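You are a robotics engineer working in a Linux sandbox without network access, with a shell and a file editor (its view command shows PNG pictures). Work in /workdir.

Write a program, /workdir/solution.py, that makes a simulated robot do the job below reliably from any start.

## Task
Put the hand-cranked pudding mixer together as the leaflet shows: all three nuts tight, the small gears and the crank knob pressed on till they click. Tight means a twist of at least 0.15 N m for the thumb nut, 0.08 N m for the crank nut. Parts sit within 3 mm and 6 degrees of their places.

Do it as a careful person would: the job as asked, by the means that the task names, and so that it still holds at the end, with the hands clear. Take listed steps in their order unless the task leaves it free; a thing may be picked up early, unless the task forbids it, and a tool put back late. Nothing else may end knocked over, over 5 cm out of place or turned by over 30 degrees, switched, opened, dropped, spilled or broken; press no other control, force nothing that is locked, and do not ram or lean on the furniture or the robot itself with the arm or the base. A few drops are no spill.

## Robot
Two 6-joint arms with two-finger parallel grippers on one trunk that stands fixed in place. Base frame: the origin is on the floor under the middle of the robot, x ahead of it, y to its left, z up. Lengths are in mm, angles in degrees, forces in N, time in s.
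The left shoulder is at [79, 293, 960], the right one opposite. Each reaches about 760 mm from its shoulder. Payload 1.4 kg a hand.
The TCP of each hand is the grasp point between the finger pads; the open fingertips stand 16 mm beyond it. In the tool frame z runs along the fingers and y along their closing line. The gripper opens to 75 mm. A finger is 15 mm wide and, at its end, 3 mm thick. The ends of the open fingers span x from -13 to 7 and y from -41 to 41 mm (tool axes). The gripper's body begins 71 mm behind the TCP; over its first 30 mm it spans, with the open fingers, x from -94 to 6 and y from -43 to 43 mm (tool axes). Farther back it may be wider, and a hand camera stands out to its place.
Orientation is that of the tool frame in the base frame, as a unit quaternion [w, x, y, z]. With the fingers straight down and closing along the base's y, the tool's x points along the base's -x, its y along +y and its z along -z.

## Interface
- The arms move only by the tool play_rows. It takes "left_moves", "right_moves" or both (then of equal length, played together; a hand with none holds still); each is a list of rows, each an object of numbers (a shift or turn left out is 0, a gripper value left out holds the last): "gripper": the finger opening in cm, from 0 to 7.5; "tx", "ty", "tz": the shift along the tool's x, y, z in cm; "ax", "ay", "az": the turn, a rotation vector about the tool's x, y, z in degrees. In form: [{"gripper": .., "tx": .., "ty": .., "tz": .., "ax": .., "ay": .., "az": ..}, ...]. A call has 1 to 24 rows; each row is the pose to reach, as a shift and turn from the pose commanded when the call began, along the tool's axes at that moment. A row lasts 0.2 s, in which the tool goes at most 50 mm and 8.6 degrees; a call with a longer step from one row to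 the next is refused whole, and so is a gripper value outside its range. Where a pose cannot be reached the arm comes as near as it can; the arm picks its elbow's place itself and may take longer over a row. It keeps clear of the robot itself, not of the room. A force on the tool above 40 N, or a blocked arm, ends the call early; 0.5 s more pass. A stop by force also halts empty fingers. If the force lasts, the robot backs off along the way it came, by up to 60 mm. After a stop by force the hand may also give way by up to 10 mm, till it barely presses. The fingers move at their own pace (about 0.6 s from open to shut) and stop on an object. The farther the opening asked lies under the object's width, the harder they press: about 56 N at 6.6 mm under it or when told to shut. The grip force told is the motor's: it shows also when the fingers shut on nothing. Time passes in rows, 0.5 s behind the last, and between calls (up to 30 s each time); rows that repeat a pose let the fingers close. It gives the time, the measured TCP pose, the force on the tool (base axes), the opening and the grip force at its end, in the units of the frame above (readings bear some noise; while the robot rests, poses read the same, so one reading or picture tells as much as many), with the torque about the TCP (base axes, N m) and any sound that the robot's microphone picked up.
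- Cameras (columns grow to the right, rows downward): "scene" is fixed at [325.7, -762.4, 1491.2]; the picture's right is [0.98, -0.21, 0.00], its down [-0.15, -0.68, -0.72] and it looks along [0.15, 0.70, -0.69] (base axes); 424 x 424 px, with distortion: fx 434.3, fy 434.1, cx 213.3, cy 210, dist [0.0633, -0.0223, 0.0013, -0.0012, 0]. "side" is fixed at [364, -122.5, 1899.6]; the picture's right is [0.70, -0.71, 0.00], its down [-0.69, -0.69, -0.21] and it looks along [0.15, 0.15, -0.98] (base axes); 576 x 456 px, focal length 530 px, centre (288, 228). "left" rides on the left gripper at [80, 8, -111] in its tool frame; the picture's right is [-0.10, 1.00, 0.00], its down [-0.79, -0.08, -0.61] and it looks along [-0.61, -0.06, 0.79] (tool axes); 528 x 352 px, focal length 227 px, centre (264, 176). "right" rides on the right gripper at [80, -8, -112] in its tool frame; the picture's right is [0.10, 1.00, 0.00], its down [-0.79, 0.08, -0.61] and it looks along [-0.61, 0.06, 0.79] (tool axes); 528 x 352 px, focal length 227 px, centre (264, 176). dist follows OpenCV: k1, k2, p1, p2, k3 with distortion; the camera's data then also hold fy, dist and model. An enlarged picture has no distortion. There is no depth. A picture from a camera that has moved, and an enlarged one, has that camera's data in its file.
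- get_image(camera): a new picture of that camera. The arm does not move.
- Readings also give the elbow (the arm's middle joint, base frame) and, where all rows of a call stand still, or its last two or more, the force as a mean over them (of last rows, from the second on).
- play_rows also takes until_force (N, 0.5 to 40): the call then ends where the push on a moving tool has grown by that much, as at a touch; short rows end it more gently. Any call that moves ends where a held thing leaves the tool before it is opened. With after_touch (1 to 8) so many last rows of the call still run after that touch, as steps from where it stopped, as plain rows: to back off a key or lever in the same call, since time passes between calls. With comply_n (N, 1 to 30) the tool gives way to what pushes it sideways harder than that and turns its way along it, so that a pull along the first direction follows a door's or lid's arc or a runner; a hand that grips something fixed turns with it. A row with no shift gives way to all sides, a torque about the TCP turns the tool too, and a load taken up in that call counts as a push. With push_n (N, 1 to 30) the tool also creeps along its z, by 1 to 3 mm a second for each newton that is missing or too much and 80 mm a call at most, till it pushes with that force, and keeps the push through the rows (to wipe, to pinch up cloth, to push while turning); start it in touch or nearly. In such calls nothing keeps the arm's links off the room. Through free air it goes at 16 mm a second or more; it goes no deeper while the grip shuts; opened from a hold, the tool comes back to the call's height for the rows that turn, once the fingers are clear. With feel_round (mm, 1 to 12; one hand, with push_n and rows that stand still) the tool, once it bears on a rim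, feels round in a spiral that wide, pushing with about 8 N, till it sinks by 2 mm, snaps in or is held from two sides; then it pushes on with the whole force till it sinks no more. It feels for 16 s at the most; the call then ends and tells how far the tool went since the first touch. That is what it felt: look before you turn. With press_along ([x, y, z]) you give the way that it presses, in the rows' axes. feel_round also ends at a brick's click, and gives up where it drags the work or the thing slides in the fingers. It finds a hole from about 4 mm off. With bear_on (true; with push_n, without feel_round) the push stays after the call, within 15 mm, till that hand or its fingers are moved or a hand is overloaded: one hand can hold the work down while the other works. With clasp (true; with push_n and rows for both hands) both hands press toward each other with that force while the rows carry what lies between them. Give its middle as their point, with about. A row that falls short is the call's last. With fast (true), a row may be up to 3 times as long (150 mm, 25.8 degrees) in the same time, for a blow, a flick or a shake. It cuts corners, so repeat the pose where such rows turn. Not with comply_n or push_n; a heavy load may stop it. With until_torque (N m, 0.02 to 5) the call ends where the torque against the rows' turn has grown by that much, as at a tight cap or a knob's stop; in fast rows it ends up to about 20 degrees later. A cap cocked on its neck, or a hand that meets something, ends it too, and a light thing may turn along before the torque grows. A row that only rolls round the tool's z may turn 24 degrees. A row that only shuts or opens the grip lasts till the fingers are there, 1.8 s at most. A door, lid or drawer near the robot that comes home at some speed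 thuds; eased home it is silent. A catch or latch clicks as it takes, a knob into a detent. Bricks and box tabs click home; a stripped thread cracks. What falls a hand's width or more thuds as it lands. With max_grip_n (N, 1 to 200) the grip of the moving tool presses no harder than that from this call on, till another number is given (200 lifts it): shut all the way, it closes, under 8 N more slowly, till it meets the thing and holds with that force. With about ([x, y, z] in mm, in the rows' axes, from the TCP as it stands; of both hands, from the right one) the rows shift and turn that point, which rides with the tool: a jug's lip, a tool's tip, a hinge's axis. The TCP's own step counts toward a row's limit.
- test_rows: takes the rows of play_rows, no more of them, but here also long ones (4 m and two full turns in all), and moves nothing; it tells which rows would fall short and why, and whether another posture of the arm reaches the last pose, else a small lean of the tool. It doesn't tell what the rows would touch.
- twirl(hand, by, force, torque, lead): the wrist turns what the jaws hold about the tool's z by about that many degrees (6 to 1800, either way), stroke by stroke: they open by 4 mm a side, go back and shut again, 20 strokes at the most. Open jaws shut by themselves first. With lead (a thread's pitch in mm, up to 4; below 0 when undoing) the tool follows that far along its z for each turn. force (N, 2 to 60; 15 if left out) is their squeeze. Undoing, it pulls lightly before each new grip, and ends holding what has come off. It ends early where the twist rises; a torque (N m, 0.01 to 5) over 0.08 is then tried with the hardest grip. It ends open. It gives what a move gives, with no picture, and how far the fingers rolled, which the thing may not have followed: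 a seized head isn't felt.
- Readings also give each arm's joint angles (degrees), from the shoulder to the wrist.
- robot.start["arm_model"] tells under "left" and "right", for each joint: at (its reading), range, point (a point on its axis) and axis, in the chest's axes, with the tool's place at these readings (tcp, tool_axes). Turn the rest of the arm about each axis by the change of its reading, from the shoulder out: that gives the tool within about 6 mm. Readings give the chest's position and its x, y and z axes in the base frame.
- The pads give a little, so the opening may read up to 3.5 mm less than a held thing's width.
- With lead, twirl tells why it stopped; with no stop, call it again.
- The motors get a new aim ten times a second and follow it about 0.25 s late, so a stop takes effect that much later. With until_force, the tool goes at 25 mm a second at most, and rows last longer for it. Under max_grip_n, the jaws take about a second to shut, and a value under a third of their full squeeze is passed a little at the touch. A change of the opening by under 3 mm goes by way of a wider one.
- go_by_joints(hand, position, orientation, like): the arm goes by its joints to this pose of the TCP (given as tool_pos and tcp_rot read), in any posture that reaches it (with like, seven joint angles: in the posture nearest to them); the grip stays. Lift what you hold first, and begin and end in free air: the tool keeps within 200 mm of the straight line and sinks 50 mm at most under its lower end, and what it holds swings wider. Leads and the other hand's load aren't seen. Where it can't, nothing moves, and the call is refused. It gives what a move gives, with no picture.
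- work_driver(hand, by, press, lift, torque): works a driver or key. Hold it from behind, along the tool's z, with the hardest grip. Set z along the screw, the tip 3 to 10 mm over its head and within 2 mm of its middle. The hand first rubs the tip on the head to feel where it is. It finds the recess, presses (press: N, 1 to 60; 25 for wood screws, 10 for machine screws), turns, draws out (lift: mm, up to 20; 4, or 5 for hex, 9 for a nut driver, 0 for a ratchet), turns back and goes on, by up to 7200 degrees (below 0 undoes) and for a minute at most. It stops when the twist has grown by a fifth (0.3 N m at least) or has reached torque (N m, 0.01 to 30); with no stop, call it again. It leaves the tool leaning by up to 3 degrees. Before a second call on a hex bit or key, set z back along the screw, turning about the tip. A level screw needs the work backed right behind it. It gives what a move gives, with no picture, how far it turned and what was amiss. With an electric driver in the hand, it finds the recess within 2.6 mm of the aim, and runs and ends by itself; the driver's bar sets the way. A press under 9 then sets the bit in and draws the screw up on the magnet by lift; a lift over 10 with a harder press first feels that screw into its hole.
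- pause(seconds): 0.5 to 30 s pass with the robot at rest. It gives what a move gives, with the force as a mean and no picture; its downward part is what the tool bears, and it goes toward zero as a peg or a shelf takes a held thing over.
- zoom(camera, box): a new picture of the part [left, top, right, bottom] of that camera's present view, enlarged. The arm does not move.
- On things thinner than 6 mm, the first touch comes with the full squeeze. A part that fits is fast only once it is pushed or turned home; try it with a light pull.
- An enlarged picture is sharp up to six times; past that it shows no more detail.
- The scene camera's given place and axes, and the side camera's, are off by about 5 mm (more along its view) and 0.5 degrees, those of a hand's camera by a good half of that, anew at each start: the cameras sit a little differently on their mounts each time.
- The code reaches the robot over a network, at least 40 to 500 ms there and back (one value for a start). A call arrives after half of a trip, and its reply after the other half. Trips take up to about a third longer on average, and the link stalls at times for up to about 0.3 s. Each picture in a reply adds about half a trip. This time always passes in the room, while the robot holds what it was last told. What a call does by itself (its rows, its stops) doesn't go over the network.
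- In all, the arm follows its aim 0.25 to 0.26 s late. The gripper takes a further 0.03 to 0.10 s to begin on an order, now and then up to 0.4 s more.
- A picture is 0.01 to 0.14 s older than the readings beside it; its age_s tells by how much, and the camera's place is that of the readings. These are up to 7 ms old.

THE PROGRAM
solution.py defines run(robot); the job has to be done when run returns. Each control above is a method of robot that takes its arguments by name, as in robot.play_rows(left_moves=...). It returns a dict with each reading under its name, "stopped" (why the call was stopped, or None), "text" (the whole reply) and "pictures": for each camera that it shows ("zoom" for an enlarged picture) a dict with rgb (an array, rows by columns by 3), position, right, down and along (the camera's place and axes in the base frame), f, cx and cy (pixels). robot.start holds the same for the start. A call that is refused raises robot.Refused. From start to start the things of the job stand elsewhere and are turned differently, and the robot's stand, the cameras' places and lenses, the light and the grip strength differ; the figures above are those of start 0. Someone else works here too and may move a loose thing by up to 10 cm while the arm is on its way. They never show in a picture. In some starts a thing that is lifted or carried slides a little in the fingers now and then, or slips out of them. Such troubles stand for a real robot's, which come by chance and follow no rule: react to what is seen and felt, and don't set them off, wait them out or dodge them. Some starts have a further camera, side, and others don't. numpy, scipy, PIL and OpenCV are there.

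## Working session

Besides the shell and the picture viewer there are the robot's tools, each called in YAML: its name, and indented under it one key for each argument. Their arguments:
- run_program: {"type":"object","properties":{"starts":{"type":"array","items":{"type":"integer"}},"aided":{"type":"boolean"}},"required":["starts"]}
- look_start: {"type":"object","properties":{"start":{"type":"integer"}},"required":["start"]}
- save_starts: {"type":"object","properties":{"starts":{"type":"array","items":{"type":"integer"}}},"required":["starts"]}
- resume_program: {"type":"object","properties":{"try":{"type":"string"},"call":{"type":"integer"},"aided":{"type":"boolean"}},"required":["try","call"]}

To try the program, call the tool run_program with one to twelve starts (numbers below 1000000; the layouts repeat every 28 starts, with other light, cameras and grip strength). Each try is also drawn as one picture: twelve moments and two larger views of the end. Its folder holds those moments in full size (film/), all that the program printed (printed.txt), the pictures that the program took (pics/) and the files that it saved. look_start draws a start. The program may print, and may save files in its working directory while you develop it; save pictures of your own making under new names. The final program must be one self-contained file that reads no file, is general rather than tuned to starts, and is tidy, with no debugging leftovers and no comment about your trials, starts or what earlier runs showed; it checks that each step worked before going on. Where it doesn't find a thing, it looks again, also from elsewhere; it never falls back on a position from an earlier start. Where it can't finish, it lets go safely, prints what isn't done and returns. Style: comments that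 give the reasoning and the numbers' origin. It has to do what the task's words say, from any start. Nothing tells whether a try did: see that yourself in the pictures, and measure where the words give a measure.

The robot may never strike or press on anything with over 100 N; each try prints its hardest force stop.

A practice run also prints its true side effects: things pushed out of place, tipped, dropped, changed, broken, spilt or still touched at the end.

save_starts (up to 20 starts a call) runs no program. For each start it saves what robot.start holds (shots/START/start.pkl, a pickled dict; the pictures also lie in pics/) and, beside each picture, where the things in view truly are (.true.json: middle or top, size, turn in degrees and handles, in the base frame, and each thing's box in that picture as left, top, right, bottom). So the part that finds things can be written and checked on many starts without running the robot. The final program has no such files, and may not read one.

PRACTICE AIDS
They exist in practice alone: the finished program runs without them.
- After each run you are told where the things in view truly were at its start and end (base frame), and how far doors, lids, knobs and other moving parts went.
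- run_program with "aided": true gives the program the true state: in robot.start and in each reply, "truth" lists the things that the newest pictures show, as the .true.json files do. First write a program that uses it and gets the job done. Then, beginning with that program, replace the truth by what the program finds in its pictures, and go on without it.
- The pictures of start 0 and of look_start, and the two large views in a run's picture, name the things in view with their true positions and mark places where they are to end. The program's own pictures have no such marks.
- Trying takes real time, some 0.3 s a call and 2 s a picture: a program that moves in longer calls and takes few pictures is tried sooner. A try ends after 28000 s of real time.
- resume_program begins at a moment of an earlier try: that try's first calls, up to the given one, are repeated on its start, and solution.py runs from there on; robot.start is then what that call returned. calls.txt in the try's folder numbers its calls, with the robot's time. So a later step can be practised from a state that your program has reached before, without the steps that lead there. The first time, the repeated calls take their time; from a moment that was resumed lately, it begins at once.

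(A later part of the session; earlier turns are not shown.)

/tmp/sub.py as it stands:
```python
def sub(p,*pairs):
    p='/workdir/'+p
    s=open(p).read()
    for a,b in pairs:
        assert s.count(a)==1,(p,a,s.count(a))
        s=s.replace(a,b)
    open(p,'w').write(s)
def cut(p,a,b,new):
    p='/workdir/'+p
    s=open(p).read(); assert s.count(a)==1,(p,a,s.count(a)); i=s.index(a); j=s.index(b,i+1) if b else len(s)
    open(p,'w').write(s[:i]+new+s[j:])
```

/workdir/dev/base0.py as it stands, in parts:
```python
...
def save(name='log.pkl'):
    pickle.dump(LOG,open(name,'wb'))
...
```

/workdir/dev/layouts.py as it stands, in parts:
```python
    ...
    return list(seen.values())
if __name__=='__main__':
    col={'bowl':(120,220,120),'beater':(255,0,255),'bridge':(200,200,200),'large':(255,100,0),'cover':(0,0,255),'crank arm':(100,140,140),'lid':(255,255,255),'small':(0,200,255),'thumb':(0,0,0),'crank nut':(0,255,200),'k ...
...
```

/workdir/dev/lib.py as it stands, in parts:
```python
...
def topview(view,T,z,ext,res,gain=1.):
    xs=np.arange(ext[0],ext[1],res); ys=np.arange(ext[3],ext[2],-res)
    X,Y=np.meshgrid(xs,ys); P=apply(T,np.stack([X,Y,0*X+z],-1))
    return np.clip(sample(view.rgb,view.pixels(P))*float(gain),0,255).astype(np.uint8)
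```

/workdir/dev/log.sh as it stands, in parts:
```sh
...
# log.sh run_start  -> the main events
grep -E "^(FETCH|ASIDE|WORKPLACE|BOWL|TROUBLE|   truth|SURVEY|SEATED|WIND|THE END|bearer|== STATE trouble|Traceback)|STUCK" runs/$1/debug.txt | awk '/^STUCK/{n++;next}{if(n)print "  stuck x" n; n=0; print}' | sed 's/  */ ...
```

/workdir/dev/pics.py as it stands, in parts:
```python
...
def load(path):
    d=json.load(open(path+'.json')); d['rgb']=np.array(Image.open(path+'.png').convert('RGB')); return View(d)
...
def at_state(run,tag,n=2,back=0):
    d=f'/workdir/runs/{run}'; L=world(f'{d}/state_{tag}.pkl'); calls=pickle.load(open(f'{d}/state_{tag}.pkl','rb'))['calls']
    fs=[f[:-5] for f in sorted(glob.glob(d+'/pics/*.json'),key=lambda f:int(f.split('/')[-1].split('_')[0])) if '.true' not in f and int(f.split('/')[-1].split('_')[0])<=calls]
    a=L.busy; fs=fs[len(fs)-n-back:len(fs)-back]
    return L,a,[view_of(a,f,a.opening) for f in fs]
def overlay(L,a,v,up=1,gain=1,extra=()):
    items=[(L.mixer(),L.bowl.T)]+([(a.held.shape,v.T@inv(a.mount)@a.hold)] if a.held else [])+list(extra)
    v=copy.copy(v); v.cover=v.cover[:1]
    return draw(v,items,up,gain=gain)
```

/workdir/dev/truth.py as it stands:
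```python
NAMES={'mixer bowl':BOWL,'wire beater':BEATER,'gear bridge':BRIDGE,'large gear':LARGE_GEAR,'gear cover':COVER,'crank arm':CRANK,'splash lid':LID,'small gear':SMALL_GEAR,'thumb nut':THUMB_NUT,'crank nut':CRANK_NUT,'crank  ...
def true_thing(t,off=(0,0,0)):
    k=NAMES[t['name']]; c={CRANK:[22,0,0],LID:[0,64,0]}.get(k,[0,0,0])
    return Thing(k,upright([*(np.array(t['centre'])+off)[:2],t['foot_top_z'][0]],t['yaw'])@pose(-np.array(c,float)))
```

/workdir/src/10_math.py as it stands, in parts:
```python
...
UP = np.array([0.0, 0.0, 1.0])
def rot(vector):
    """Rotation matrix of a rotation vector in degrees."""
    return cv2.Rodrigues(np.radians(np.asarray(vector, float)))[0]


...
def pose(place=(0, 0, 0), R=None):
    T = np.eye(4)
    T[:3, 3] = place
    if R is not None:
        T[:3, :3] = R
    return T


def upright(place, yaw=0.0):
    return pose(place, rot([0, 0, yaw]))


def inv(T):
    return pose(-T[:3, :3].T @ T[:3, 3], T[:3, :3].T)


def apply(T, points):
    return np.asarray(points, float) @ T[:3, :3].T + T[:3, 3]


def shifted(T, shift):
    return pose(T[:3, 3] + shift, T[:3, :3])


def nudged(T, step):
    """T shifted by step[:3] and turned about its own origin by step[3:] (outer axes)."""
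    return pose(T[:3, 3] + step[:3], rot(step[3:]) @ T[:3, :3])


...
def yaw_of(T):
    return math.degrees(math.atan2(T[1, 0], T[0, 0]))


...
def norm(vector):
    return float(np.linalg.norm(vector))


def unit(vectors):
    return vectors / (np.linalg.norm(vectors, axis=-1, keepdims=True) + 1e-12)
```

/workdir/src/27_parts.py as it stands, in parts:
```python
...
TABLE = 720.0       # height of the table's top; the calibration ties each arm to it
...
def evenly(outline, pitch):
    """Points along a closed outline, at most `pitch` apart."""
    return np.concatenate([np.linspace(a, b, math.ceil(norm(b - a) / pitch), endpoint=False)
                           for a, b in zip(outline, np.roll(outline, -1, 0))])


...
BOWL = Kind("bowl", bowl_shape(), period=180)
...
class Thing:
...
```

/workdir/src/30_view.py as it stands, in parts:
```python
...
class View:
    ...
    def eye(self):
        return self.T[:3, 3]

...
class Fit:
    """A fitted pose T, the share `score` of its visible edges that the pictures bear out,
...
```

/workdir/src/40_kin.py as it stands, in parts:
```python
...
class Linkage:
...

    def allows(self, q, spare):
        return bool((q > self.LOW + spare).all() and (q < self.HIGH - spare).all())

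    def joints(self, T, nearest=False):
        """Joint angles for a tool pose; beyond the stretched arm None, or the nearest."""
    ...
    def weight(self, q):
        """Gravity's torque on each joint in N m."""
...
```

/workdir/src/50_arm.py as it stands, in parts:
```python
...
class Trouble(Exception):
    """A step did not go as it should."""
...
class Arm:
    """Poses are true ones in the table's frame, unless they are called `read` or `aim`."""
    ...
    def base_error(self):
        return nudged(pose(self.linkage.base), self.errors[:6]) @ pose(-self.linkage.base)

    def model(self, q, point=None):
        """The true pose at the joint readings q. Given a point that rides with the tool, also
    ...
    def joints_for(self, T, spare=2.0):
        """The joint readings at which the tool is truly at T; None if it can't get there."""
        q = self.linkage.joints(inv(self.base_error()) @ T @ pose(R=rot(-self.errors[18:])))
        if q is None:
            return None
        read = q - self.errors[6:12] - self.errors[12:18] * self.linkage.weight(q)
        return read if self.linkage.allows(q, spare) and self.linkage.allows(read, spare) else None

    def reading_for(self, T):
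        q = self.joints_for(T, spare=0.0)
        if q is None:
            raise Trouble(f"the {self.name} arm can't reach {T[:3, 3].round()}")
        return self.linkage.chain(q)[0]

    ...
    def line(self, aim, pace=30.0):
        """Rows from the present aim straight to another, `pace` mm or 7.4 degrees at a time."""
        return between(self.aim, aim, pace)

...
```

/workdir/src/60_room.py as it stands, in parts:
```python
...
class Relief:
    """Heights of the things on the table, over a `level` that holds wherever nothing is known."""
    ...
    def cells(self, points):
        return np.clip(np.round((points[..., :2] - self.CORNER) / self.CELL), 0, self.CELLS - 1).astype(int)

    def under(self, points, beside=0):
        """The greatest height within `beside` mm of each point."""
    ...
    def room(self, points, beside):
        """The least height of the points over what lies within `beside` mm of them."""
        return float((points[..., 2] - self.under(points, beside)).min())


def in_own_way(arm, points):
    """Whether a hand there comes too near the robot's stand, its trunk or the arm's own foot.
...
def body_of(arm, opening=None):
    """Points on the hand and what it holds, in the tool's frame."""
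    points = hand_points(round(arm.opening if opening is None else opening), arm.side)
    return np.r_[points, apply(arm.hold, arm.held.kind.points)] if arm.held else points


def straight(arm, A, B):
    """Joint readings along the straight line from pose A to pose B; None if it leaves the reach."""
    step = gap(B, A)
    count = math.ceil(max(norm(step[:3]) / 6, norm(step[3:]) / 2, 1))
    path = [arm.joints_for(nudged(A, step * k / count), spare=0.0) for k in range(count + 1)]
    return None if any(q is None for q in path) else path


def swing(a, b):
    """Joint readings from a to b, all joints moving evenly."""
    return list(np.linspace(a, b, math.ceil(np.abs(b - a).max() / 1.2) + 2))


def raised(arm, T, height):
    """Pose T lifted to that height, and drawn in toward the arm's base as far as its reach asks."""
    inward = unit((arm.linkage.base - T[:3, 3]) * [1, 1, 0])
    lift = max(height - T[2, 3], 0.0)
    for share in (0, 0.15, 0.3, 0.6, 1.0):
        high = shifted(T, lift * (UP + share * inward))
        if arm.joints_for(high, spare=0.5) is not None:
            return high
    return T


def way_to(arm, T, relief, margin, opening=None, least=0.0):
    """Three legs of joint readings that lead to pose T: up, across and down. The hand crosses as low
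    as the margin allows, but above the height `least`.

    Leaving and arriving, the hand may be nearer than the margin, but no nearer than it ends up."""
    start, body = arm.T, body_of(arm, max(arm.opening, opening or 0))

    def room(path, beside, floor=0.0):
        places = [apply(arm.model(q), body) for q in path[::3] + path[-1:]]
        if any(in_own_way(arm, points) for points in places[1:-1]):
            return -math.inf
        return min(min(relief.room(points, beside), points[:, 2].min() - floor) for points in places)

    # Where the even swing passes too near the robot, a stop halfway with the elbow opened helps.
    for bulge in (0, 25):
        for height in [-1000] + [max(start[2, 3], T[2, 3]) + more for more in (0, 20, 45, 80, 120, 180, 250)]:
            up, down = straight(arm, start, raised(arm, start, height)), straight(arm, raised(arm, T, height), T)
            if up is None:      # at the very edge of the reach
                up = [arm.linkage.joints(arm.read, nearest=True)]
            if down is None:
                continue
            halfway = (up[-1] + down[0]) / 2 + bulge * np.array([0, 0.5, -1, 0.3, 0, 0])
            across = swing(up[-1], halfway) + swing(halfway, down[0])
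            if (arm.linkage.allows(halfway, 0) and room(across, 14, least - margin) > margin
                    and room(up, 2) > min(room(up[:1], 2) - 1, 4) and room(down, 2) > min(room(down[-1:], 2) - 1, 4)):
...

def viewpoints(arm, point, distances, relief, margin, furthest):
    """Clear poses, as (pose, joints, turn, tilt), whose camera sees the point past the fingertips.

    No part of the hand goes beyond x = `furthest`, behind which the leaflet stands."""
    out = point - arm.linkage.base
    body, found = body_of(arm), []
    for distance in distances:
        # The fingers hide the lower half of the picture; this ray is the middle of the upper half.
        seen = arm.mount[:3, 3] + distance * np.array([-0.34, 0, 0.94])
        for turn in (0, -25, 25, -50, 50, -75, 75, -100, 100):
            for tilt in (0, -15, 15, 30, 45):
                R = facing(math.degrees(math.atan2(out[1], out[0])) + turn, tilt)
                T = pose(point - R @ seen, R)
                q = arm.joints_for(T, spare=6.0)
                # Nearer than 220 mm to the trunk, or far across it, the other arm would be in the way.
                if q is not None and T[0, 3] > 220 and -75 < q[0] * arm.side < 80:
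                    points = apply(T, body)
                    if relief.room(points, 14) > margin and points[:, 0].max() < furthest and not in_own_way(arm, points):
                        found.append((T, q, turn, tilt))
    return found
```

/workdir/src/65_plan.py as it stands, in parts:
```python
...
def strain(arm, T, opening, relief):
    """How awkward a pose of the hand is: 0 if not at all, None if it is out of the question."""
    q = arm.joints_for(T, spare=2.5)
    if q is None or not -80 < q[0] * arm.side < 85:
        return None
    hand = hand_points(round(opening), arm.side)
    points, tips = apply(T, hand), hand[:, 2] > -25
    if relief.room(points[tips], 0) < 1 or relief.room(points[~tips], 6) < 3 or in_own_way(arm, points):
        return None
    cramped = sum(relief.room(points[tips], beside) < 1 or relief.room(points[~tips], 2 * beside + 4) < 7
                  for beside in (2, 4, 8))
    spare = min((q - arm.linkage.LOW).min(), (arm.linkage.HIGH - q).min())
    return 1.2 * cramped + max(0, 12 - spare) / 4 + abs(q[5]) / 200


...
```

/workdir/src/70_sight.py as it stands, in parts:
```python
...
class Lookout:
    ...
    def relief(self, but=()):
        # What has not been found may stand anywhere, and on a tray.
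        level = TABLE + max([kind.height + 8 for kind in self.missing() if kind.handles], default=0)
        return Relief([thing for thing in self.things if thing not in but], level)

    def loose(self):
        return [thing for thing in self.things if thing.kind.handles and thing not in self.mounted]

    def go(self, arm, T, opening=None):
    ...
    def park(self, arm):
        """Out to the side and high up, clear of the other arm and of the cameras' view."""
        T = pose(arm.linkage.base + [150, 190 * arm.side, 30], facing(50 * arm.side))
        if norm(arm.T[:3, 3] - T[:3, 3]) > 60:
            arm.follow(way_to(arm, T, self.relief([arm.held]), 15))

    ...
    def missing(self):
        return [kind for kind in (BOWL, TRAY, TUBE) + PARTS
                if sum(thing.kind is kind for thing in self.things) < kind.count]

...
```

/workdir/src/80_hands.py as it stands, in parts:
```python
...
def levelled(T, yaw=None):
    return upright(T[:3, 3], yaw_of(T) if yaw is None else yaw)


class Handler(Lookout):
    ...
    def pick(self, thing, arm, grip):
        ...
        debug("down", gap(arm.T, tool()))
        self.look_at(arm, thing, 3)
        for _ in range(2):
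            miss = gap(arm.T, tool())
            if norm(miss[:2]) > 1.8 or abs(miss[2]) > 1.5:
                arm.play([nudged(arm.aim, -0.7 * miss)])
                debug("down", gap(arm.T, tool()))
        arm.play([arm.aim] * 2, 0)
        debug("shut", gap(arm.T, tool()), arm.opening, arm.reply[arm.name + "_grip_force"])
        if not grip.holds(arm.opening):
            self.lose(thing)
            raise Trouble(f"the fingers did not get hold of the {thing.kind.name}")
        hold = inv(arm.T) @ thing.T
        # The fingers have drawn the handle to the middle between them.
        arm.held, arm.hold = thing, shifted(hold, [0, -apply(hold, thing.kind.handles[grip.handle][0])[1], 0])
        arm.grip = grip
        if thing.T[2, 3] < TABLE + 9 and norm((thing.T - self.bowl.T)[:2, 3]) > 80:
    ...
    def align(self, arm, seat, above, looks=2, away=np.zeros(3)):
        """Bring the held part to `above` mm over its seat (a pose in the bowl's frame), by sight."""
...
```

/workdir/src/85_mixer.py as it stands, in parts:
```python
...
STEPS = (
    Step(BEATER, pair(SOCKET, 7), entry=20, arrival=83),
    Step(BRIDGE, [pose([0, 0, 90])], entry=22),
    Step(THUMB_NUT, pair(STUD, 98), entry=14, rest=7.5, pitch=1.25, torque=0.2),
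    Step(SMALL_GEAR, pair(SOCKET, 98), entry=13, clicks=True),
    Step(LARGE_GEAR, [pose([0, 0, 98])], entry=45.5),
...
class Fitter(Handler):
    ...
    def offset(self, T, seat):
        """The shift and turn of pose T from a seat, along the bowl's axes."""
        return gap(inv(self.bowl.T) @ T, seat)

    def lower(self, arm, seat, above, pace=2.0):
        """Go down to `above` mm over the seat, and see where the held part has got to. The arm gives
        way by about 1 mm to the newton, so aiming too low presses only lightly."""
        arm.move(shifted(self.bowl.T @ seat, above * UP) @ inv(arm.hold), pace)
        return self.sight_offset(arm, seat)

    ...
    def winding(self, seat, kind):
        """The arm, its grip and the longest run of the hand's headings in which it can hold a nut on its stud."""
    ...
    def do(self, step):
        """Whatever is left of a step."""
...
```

```bash
cd /workdir && awk '/FETCH crank arm/{n++} n==1||n==3' runs/034_start8/debug.txt | grep -E "FETCH|^held|^look|shut" | sed 's/  */ /g; s/\[ /[/g; s/ \]/]/g' | awk '/FETCH/{k=0} k++<14' | cut -c1-120; ls runs/034_start8/pics | sort -n | tail -2;  ls runs/034_start8/pics | wc -l
```

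```text
FETCH crank arm [481. -416. 720.] right 10 2.2
look crank arm 0.6 [-0.53 0.71 -0.4 -0.57 0.69 -0.12]
look crank arm 0.65 [-0.67 0.18 0.83 0.12 -0.03 -0.35]
shut [0.75 -0.84 -0.46 0.06 -0. 0.28] 14.9 54.6
held 0.54 [1.59 -0.22 -1.13 0.07 0.93 -0.24] 14.9
held 0.62 [0.76 0.07 -0.72 -0.23 1.03 -0.01] 14.9
held 0.59 [-0.06 -0. -0.01 0.09 -0.05 -0.07] 14.9
held 0.6 [0.06 0.01 -0.05 0.02 0.08 -0.05] 14.9
held 0.63 [-0.15 0.03 0.06 -0.11 -0.09 -0.] 14.9
held 0.61 [-0.09 0.01 0.12 0.06 -0.12 0.] 14.9
held 0.62 [0.04 0.01 -0.05 -0.01 0.03 -0.05] 14.9
held 0.62 [0.03 -0. -0.05 -0.01 -0.01 -0.01] 14.9
held 0.62 [-0.03 -0. 0.02 0.06 -0.03 -0.02] 14.9
held 0.62 [-0.02 0.02 0.04 -0.04 -0.06 -0.] 14.9
FETCH crank arm [486. -412. 721.] right 38 6.9
look crank arm 0.66 [0.1 -1.05 -1.26 0.24 -0.5 -0.34]
look crank arm 0.65 [-0.07 2.06 -0.1 -0.03 -0.1 0.14]
shut [0.64 -0.32 -0.11 -0.11 -0.12 0.] 14.6 54.5
held 0.58 [0.27 0.17 -0.2 0.25 -0.01 -1.15] 14.6
held 0.69 [-2.94 -0.1 3.88 0.18 -0.18 0.02] 14.6
held 0.62 [0.55 0.21 -0.71 -1.11 0.16 1.9] 14.6
held 0.64 [0.11 0.01 -0.16 0.07 -0. -0.16] 14.6
held 0.62 [0.02 0. -0.07 -0.06 -0.01 0.02] 14.6
held 0.67 [-1.02 -0.17 1.39 1.01 -0.25 -1.61] 14.6
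held 0.6 [0.99 0.25 -1.41 -1.15 0.2 1.73] 14.6
held 0.65 [-1.34 -0.18 1.88 0.91 -0.31 -1.31] 14.6
held 0.58 [1.23 0.14 -1.7 -0.82 0.29 1.26] 14.6
held 0.66 [-0.9 -0.14 1.24 0.82 -0.23 -1.32] 14.6
2198_scene.json
2198_scene.png
1656
```

```bash
cd /workdir && cat > /tmp/c1.py <<'EOF'
exec(open('/workdir/dev/pics.py').read())
ims=[]
for tag in ('trouble2','trouble4'):
    L,a,vs=at_state('034_start8',tag,2,0)
    print([v.f for v in vs])
    for v in vs[-1:]:
        ims.append(v.rgb); ims.append(overlay(L,a,v))
Image.fromarray(np.vstack([np.hstack(ims[:2]),np.hstack(ims[2:])])).save('/tmp/a.png')
EOF
OMP_NUM_THREADS=1 timeout 300 python3 /tmp/c1.py; ls runs/034_start8/pics | sort -n | tail -8
```

```text
[606.0, 227.3]
[227.3, 916.0]
2184_left.json
2184_left.png
2185_zoom.json
2185_zoom.png
2196_zoom.json
2196_zoom.png
2198_scene.json
2198_scene.png
```

View /tmp/a.png

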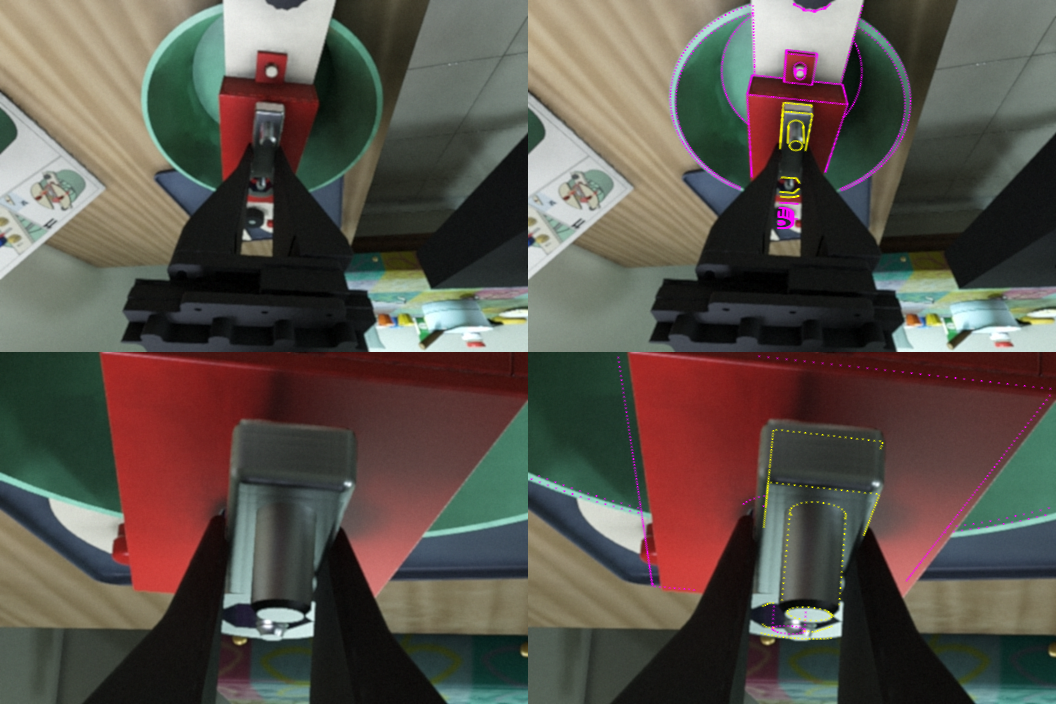

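```bash
cd /workdir && cat dev/e7.py; ls shots | tr '\n' ' '; python3 - <<'EOF'
import json,glob
for s in (2,5,8):
    n=set()
    for f in glob.glob(f'/workdir/shots/{s}/pics/*.true.json'):
        d=json.load(open(f)); d=d if isinstance(d,list) else d.get('things',d)
        for t in d: n.add((t['name'],tuple(t['centre'])))
    print(s,len(n),sorted(x[0] for x in n))
print(d[0])
EOF
```

```text
def push(L,arm,seat,Fs):
    for F in Fs:
        arm.play([arm.aim]*5,push_n=F,press_along=(arm.T[:3,:3].T@-UP).round(3).tolist()); f=arm.force; t=arm.reply['text']
        L.sight_both(arm); debug('push',F,f,L.offset(arm,seat),truth_near(L,arm.held.kind,seat))
        if 'heard' in t: break
def finish(L,arm,grip,seat,tag):
    th=arm.held; L.let_go(arm,grip); L.mounted.append(th); th.T=L.bowl.T@seat
    v=arm.picture(); L.sight_mixer([v]); L.look_at(arm,th,3); debug('END',tag,gap(th.T,L.bowl.T@seat),truth_near(L,th.kind,seat)); dump(L,tag); return th
def step(L,kind,seats,entry,arrival,tag,click=False,down=-4):
    arm,grip,seat=fetch(L,kind,seats,max(entry,arrival)+16)
    away=(L.bowl.T@seat)[:3,1]*(kind is LID)
    L.go(arm,shifted(L.bowl.T@seat,(max(entry,arrival)+12)*UP+4*away)@inv(arm.hold)); dump(L,tag+'_over')
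    if kind is LID:
        L.align(arm,seat@pose([0,3,0]),arrival+6,1,away); L.lower(arm,seat@pose([0,3,0]),entry+8,4)
    L.insert(arm,seat,entry,away)
    if click: push(L,arm,seat,(4,8,12,16,20))
    else: L.lower(arm,seat,down,3); L.sight_both(arm); debug('  end',L.offset(arm,seat),truth_near(L,kind,seat))
    return finish(L,arm,grip,seat,tag),seat
def run(robot):
    robot=Tap(robot); L=restore(Fitter,robot,BLOB); arm=L.arms[1]
    for a in L.arms: a.adrift=True; a.settle()
    arm=L.arms[0]; cr=[t for t in L.mounted if t.kind is CRANK][0]; cs=upright([0,0,122.5],180)
    nut=arm.held; arm.held=None; seat=pose([0,0,132]); nut.T=shifted(L.bowl.T@seat,7.5*UP); L.mounted.append(nut)
    L.withdraw(arm,24); L.sight_mixer([arm.picture()]); L.look_at(arm,nut,3); dump(L,'cnut_on')
    L.wind(nut,seat,(inv(L.bowl.T@seat)@nut.T)[2,3],0.11); dump(L,'cnut')
    arm=min(L.arms,key=lambda a:norm(a.T[:3,3]-cr.T[:3,3]))
    v=arm.picture(apply(cr.T,cr.shape.corners),20); f=L.search(v,cr,2,60); debug('crank',f.score,gap(f.T,cr.T),truth_near(L,CRANK,cs)); cr.T=f.T
    step(L,KNOB,[levelled(inv(L.bowl.T)@cr.T)@pose([THROW,0,7.8])],15,15,'knob',True)
    seats=[upright([0,0,84.5],y) for y in(0,180)]
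    lid,s=step(L,LID,seats,5.5,37,'lid0')
    step(L,LID,[s@upright([0,0,0],180)],5.5,37,'lid1')
0 1 10 11 12 13 14 15 16 17 18 19 2 3 4 5 6 7 8 9 2 16 ['crank arm', 'crank knob', 'crank nut', 'gear bridge', 'gear cover', 'grey gear tray', 'large gear', 'mixer bowl', 'small gear', 'small gear', 'splash lid', 'splash lid', 'thumb nut', 'thumb nut', 'wire beater', 'wire beater']
5 16 ['crank arm', 'crank knob', 'gear bridge', 'gear cover', 'grey gear tray', 'grey lid tray', 'large gear', 'mixer bowl', 'small gear', 'small gear', 'splash lid', 'splash lid', 'thumb nut', 'thumb nut', 'wire beater', 'wire beater']
8 16 ['crank arm', 'crank knob', 'crank nut', 'gear bridge', 'gear cover', 'grey gear tray', 'large gear', 'mixer bowl', 'small gear', 'small gear', 'splash lid', 'splash lid', 'thumb nut', 'thumb nut', 'wire beater', 'wire beater']
{'name': 'mixer bowl', 'centre': [548.0, 44.0, 776.0], 'size': [252.0, 191.0, 112.0], 'yaw': -90.0, 'tilt': 0, 'foot_top_z': [720.0, 832.0], 'box': [210, 182, 327, 268]}
```

```bash
cd /workdir && cp -r src /tmp/src_bak2 && cat > /tmp/e.py <<'EOF'
exec(open('/tmp/sub.py').read())
cut('src/60_room.py','def straight(arm','def viewpoints(','''def swing(a, b):
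    """Joint readings from a to b, all joints moving evenly."""
    return list(np.linspace(a, b, math.ceil(np.abs(b - a).max() / 1.2) + 2))


def climb(arm, T, body, relief):
    """Joint readings along a way up from pose T, and the heights there. Straight up is always
    clear; where the arm's reach ends, the hand draws in or leans as far as there is room."""
    inward = unit((arm.linkage.base - T[:3, 3]) * [1, 1, 0])
    steps = [np.r_[rise * UP + way * shift * inward, way * lean * np.cross(UP, inward)]
             for rise, shift, lean in ((5, 2, 0), (5, 0, 1), (3, 4, 0), (3, 0, 2), (1, 5, 0), (1, 0, 2)) for way in (1, -1)]
    path, heights = [arm.linkage.joints(inv(arm.base_error()) @ T, nearest=True)], [T[2, 3]]
    path[0] = path[0] - arm.errors[6:12] - arm.errors[12:18] * arm.linkage.weight(path[0])
    while heights[-1] < TABLE + 400 and len(path) < 120:
        options = []
        for cost, step in enumerate([np.r_[6 * UP, 0, 0, 0]] + steps):
            if options and min(options)[0] <= cost:
                break
            q, points = arm.joints_for(nudged(T, step), spare=0.0), apply(nudged(T, step), body)
            if q is not None and (not cost or relief.room(points, 6) > 4 and not in_own_way(arm, points)):
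                options.append((cost + 3 * max(6 - arm.linkage.spare(q), 0), cost, q, step))
        if not options:
            break
        _, _, q, step = min(options)
        T = nudged(T, step)
        path.append(q)
        heights.append(T[2, 3])
    return path, heights


def way_to(arm, T, relief, margin, opening=None, least=0.0):
    """Three legs of joint readings that lead to pose T: up, across and down. The hand crosses as low
    as the margin allows, but above the height `least`."""
    arm.reading_for(T)
    body = body_of(arm, max(arm.opening, opening or 0))
    ends = [climb(arm, end, body, relief) for end in (arm.T, T)]

    def is_clear(path):
        for k, q in enumerate(path[::3] + path[-1:]):
            points = apply(arm.model(q), body)
            if relief.room(points, 14) < margin or points[:, 2].min() < least or k and in_own_way(arm, points):
                return False
        return True

    # Where the even swing is not clear, a stop halfway helps: with the elbow opened, or anywhere.
    detours = [np.zeros(6), np.array([0, 12, -25, 8, 0, 0]), *np.random.default_rng(0).normal(0, 16, (60, 6))]
    for detour in detours:
        for height in [0] + [max(arm.T[2, 3], T[2, 3]) + more for more in (0, 20, 45, 80, 120, 180, 250)]:
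            up, down = (path[:np.searchsorted(heights, height) + 1] for path, heights in ends)
            halfway = (up[-1] + down[-1]) / 2 + detour
            across = swing(up[-1], halfway) + swing(halfway, down[-1])
            if arm.linkage.spare(halfway) > 0 and is_clear([up[-1], down[-1]]) and is_clear(across):
                return up, across, down[::-1]
    raise Trouble(f"the {arm.name} arm has no clear way to {T[:3, 3].round()}")


''')
sub('src/40_kin.py',('''    def allows(self, q, spare):
        return bool((q > self.LOW + spare).all() and (q < self.HIGH - spare).all())
''','''    def spare(self, q):
        """How far the joint that is nearest to a stop is from it."""
        return float(min((q - self.LOW).min(), (self.HIGH - q).min()))
'''))
sub('src/50_arm.py',('''        q = self.linkage.joints(inv(self.base_error()) @ T @ pose(R=rot(-self.errors[18:])))
        if q is None:
            return None
        read = q - self.errors[6:12] - self.errors[12:18] * self.linkage.weight(q)
        return read if self.linkage.allows(q, spare) and self.linkage.allows(read, spare) else None
''','''        q = self.linkage.joints(inv(self.base_error()) @ T @ pose(R=rot(-self.errors[18:])), spare < 0)
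        if q is None:
            return None
        read = q - self.errors[6:12] - self.errors[12:18] * self.linkage.weight(q)
        return read if min(self.linkage.spare(q), self.linkage.spare(read)) > spare else None
'''))
sub('src/60_room.py',('''    path, heights = [arm.linkage.joints(inv(arm.base_error()) @ T, nearest=True)], [T[2, 3]]
    path[0] = path[0] - arm.errors[6:12] - arm.errors[12:18] * arm.linkage.weight(path[0])
''','''    path, heights = [arm.joints_for(T, spare=-90)], [T[2, 3]]
'''))
sub('src/65_plan.py',('''    spare = min((q - arm.linkage.LOW).min(), (arm.linkage.HIGH - q).min())
    return 1.2 * cramped + max(0, 12 - spare) / 4''','''    return 1.2 * cramped + max(0, 12 - arm.linkage.spare(q)) / 4'''))
EOF
python3 /tmp/e.py
cat > dev/dry.py <<'EOF'
"""dry.py first last [seed]: the whole job without physics or pictures, to try the planning"""
exec(open('/workdir/dev/pics.py').read())
import traceback
LOG=[]
def debug(*a):
    if a and a[0] in('FETCH','ASIDE','WORKPLACE','WIND','TROUBLE','RIGHT','TURN'): LOG.append(' '.join(map(str,a)))
def dump(*a): pass
def on_trouble(*a): pass
def truth_near(*a): pass
def fake_play(s,aims,opening=None,after=0,**o):
    for A in aims:
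        q=s.linkage.joints(A)
        if q is None or s.linkage.spare(q)<-2: LOG.append(f'  UNREACHABLE aim {A[:3,3].round()} {traceback.extract_stack()[-3].name}/{traceback.extract_stack()[-2].name} {None if q is None else q.round()}'); break
    s.rows=getattr(s,'rows',0)+len(aims)
    if aims: s.aim=s.read=aims[-1]
    if opening is not None: s.opening=opening if opening else s.want-1
Arm.play=fake_play; Arm.rest=lambda s,seconds=0:None; Arm.close_up=lambda s,*a:None; Arm.picture=lambda s,*a:None; Arm.want=5
class Dry(Fitter):
    def look_at(s,*a,**k): return True
    def sight_mixer(s,*a,**k): return True
    def sight_held(s,*a,**k): return True
    def sight_both(s,*a,**k): return True
    def sight_seated(s,*a,**k): return None
    def search(s,view,thing,*a,**k): return Fit(thing.T,1)
    def pick(s,thing,arm,grip): arm.want=grip.width; return super().pick(thing,arm,grip)
    def insert(s,arm,seat,step,away): s.align(arm,seat,step.entry+5,1,away); s.lower(arm,seat,step.rest)
    def wind(s,nut,step):
        seat=min(step.seats,key=lambda seat:norm(s.offset(nut.T,seat)[:3])); arm,grip,first,last=s.winding(seat,nut.kind)
        if first-last<150 or grip.tilt: debug('WIND',arm.name,grip.tilt,round(first-last))
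        s.go(arm,shifted(levelled(s.bowl.T@seat,first),(step.rest+20)*UP)@inv(grip.hold),grip.gape); nut.tight=True; nut.T=s.bowl.T@seat
def layout(n,seed=0):
    r=type('R',(),{})(); r.start=pickle.load(open(f'/workdir/shots/{n}/start.pkl','rb')); r.seen=[]
    L=Dry(r); seen={}
    for f in glob.glob(f'/workdir/shots/{n}/pics/*.true.json')+glob.glob(f'/workdir/runs/*_start{n}/pics/0*.true.json'):
        d=json.load(open(f))
        for t in d if isinstance(d,list) else d.get('things',[]):
            if t['name'] in NAMES and sum(k[0]==NAMES[t['name']].name for k in seen)<NAMES[t['name']].count and not any(k[0]==NAMES[t['name']].name and norm(np.subtract(k[1],t['centre']))<5 for k in seen): seen[NAMES[t['name']].name,tuple(t['centre'])]=t
    L.things=[true_thing(t) for t in seen.values()]; L.bowl=[t for t in L.things if t.kind is BOWL][0]; L.middle=L.bowl.T[:3,3].copy(); L.furthest=L.middle[0]+100
    rng=np.random.default_rng(seed*100+n)
    def drop(th,near,rad):
        rel=Relief([t for t in L.things if t is not th])
        for _ in range(3000):
            p=np.array([*(near[:2]+rng.uniform(-rad,rad,2)),0]); p[2]=rel.under(p); T=upright(p,rng.uniform(0,360))
            if p[2]<TABLE+5 and L.middle[0]-300<p[0]<L.middle[0]+150 and rel.under(apply(T,th.kind.points),10).max()<p[2]+.5: th.T=th.home=T; return True
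    for k in L.missing():
        if k.handles:
            while k in L.missing(): th=Thing(k,np.eye(4)); drop(th,L.middle+[-100,0,0],250); L.things.append(th)
    if seed:
        for i in rng.permutation(len(L.loose()))[:5]: th=L.loose()[i]; drop(th,th.T[:3,3],80)
    for a in L.arms: a.reply={a.name+'_grip_force':0}
    L.busy=L.arms[0]
    for a in L.arms: L.park(a)
    return L
if __name__=='__main__':
  for n in range(int(sys.argv[1]),int(sys.argv[2])+1):
    LOG.clear(); t0=time.time(); L=layout(n,int(sys.argv[3]) if len(sys.argv)>3 else 0); res='ok'
    try:
        for step in STEPS: L.do(step)
        for a in L.arms: L.park(a)
    except Trouble as e: res='FAIL '+str(e)+' in '+'/'.join(f.name for f in traceback.extract_tb(e.__traceback__)[2:])
    print(n,res,'asides',sum(l.startswith('ASIDE') for l in LOG),'rows',sum(getattr(a,'rows',0) for a in L.arms),round(time.time()-t0),'s',flush=True)
    for l in LOG:
        if l.startswith(('  UNR','WIND')) or res!='ok' and l in LOG[-3:] or os.environ.get('V'): print('    ',l)
EOF
(OMP_NUM_THREADS=1 timeout 550 python3 dev/dry.py 0 9 > /tmp/d0.txt 2>&1 &  OMP_NUM_THREADS=1 timeout 550 python3 dev/dry.py 10 19 > /tmp/d1.txt 2>&1; wait; cat /tmp/d0.txt /tmp/d1.txt | cut -c1-200)
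```

```text
0 ok asides 5 rows 2159 17 s
1 ok asides 1 rows 1851 12 s
2 ok asides 2 rows 1983 13 s
3 ok asides 3 rows 2123 15 s
4 FAIL no hand can take the crank nut in mount/fetch/set_aside/ways_to_take asides 0 rows 1161 12 s
     FETCH large gear [ 619. -334.  720.] right 20 1.9
     FETCH cover [ 463. -533.  724.] right 0 0.6
     FETCH crank arm [ 389. -479.  724.] right 0 0.7
5 FAIL the left arm has no clear way to [385. 134. 902.] in mount/go/way_to asides 3 rows 1250 10 s
     FETCH small gear [383. -58. 724.] left 0 0.6
     FETCH large gear [320. 280. 720.] left 0 0.7
     FETCH cover [448. -51. 724.] left 10 1.4
6 ok asides 2 rows 2093 14 s
7 ok asides 4 rows 2203 18 s
8 FAIL no hand can take the crank knob in mount/fetch/set_aside/ways_to_take asides 1 rows 1640 14 s
     FETCH cover [ 443. -297.  724.] right 20 2.3
     FETCH crank arm [ 475. -413.  720.] right 10 3.5
     FETCH crank nut [480. 220. 720.] left 0 0.1
9 ok asides 3 rows 2103 16 s
10 FAIL there is no place to put the cover in bring_bowl/set_aside asides 0 rows 23 1 s
     WORKPLACE 2.0 [548. 144. 720.] [393.  24. 720.] -90 ['cover']
11 ok asides 4 rows 2144 17 s
12 ok asides 4 rows 2239 17 s
13 FAIL the left arm has no clear way to [408.  15. 863.] in mount/go/way_to asides 2 rows 981 9 s
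     FETCH thumb nut [ 314. -382.  720.] right 0 0.0
     FETCH thumb nut [ 482. -355.  724.] right 30 2.5
     FETCH small gear [366. -89. 720.] left 0 1.6
14 ok asides 5 rows 2325 17 s
15 ok asides 2 rows 2033 14 s
16 ok asides 5 rows 2233 19 s
17 ok asides 1 rows 2089 15 s
18 ok asides 3 rows 1990 15 s
19 ok asides 2 rows 1966 15 s
```

```bash
cd /workdir && cat > /tmp/w2.py <<'EOF'
__name__='x'
exec(open('/workdir/dev/dry.py').read())
def plot(L,pts=(),scale=0.6):
    r=L.relief(); h=r.heights[0][60:450,150:850]
    im=cv2.applyColorMap(np.clip((h-715)*1.6,0,255).astype(np.uint8),cv2.COLORMAP_TURBO)[:,:,::-1].copy()
    for P in pts:
        for c in r.cells(np.asarray(P)): 
            if 60<=c[0]<450 and 150<=c[1]<850: im[c[0]-60,c[1]-150]=255
    if L.known_table is not None: cv2.polylines(im,[(r.cells(L.known_table[:,0])-[60,150])[:,::-1].astype(np.int32)],True,(255,255,255))
    return im[::-1,::-1]
ims=[]
for n in (4,5,8,10,13):
    L=layout(n)
    try:
        for step in STEPS: L.do(step)
    except Trouble as e:
        a=L.busy; print(n,e,'bowl',L.bowl.T[:3,3].round(),round(yaw_of(L.bowl.T)),[(t.kind.name,t.T[:3,3].round().tolist()) for t in L.loose() if t.kind.name in str(e)])
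        pts=[]
        if a.held:
            p,hs=climb(a,a.T,body_of(a),L.relief([a.held])); print(a.name,np.round(hs[::4]),p[0].round(),p[-1].round()); pts=[apply(a.T,body_of(a))[::3]]
        ims.append(plot(L,pts))
ims.append(ims[-1]*0)
Image.fromarray(np.vstack([np.hstack(ims[i:i+2]) for i in (0,2,4)])).save('/tmp/a.png')
EOF
OMP_NUM_THREADS=1 timeout 300 python3 /tmp/w2.py
```

```text
4 no hand can take the crank nut bowl [ 390. -169.  721.] -48 [('crank nut', [278.0, -112.0, 720.0])]
5 the left arm has no clear way to [385. 134. 902.] bowl [385. 133. 721.] -90 []
left [764. 788. 812.] [-43.  73.  37.  63.  82.  46.] [-43.  74.  22.  77.  82.  46.]
8 no hand can take the crank knob bowl [393.  89. 721.] -90 [('crank knob', [400.0, -43.0, 720.0])]
10 there is no place to put the cover bowl [548. 144. 720.] -90 [('cover', [443.0, -92.0, 724.0])]
13 the left arm has no clear way to [408.  15. 863.] bowl [410.  52. 721.] -94 []
left [754. 778. 802. 826.] [-56.  74.  38.  68.  89.  48.] [-56.  74.  22.  84.  89.  48.]
```

View /tmp/a.png

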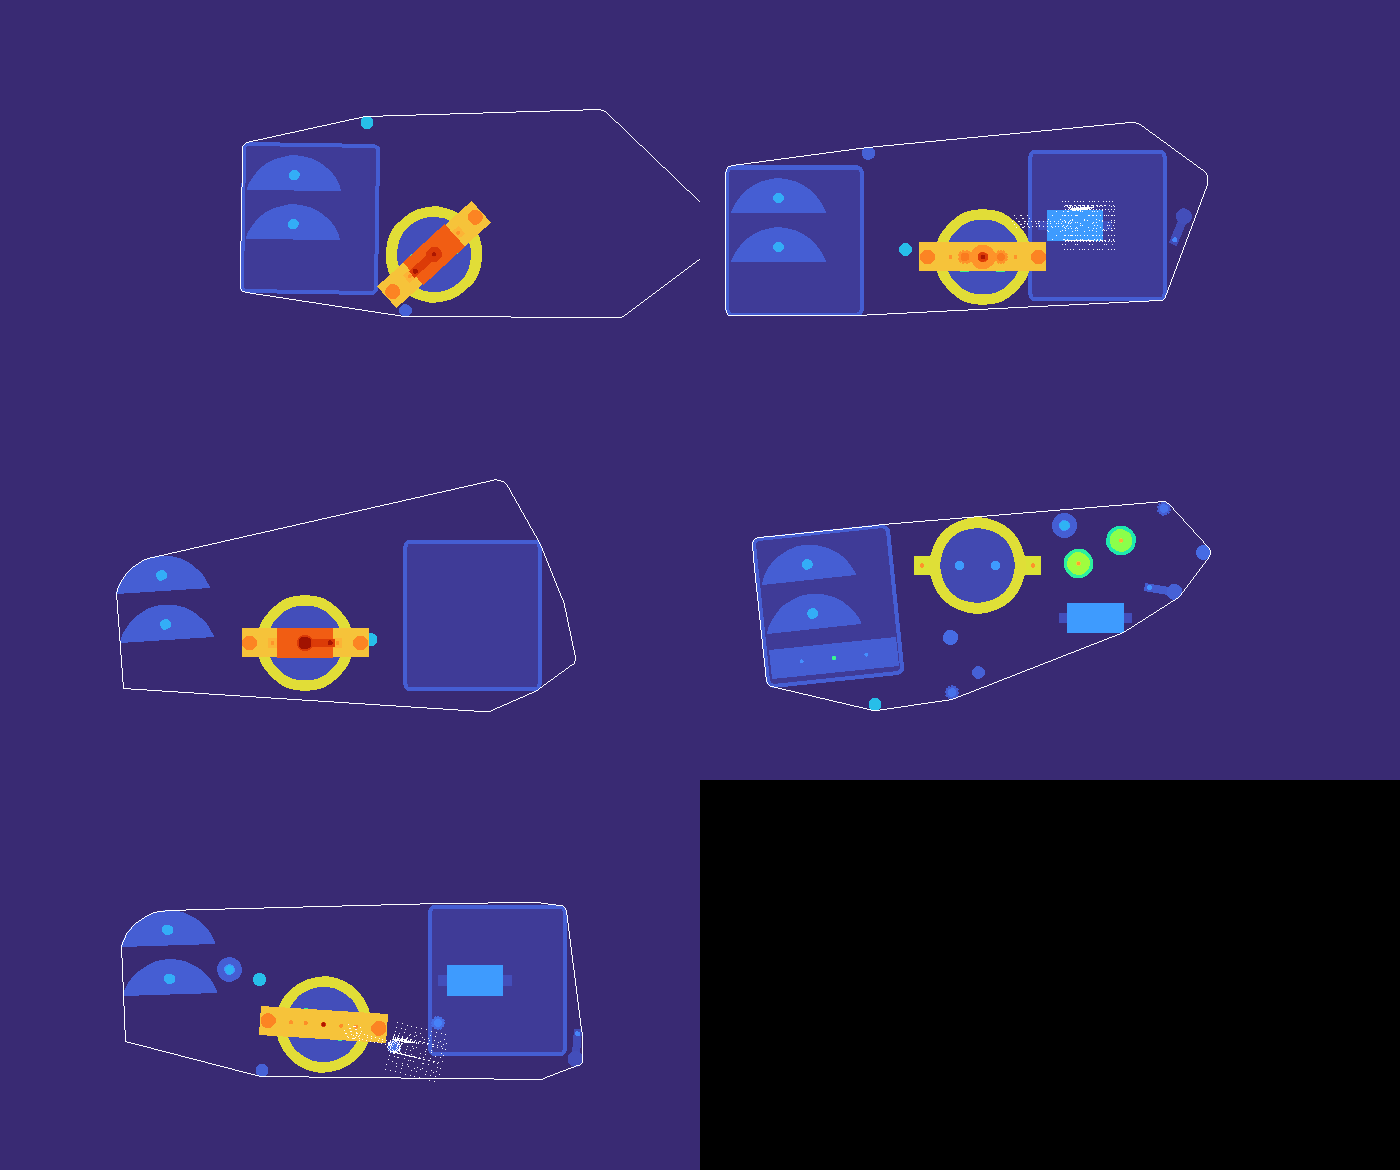

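```bash
cd /workdir && cat > /tmp/t1.py <<'EOF'
exec(open('/workdir/dev/pics.py').read())
ims=[]
for n in range(20):
    f=f'/workdir/shots/{n}/pics/000_side'
    if not os.path.exists(f+'.json'): f=f'/workdir/shots/{n}/pics/000_scene'
    v=load(f); d=json.load(open(f+'.true.json')); d=d if isinstance(d,list) else d['things']
    b=[t for t in d if t['name']=='mixer bowl'][0]['centre']
    im=topview(v,upright([b[0],b[1],0],-90),720,(-800,800,-480,420),4.5,1.2).copy()
    for y in(-330,-250): cv2.line(im,(0,int((420-y)/4.5)),(400,int((420-y)/4.5)),(255,0,255))
    cv2.putText(im,f'{n} {b[:2]}',(2,14),0,.45,(255,255,0))
    ims.append(im)
Image.fromarray(np.vstack([np.hstack(ims[i:i+4]) for i in range(0,20,4)])).save('/tmp/a.png')
EOF
OMP_NUM_THREADS=1 timeout 300 python3 /tmp/t1.py
```

```text
(no output)
```

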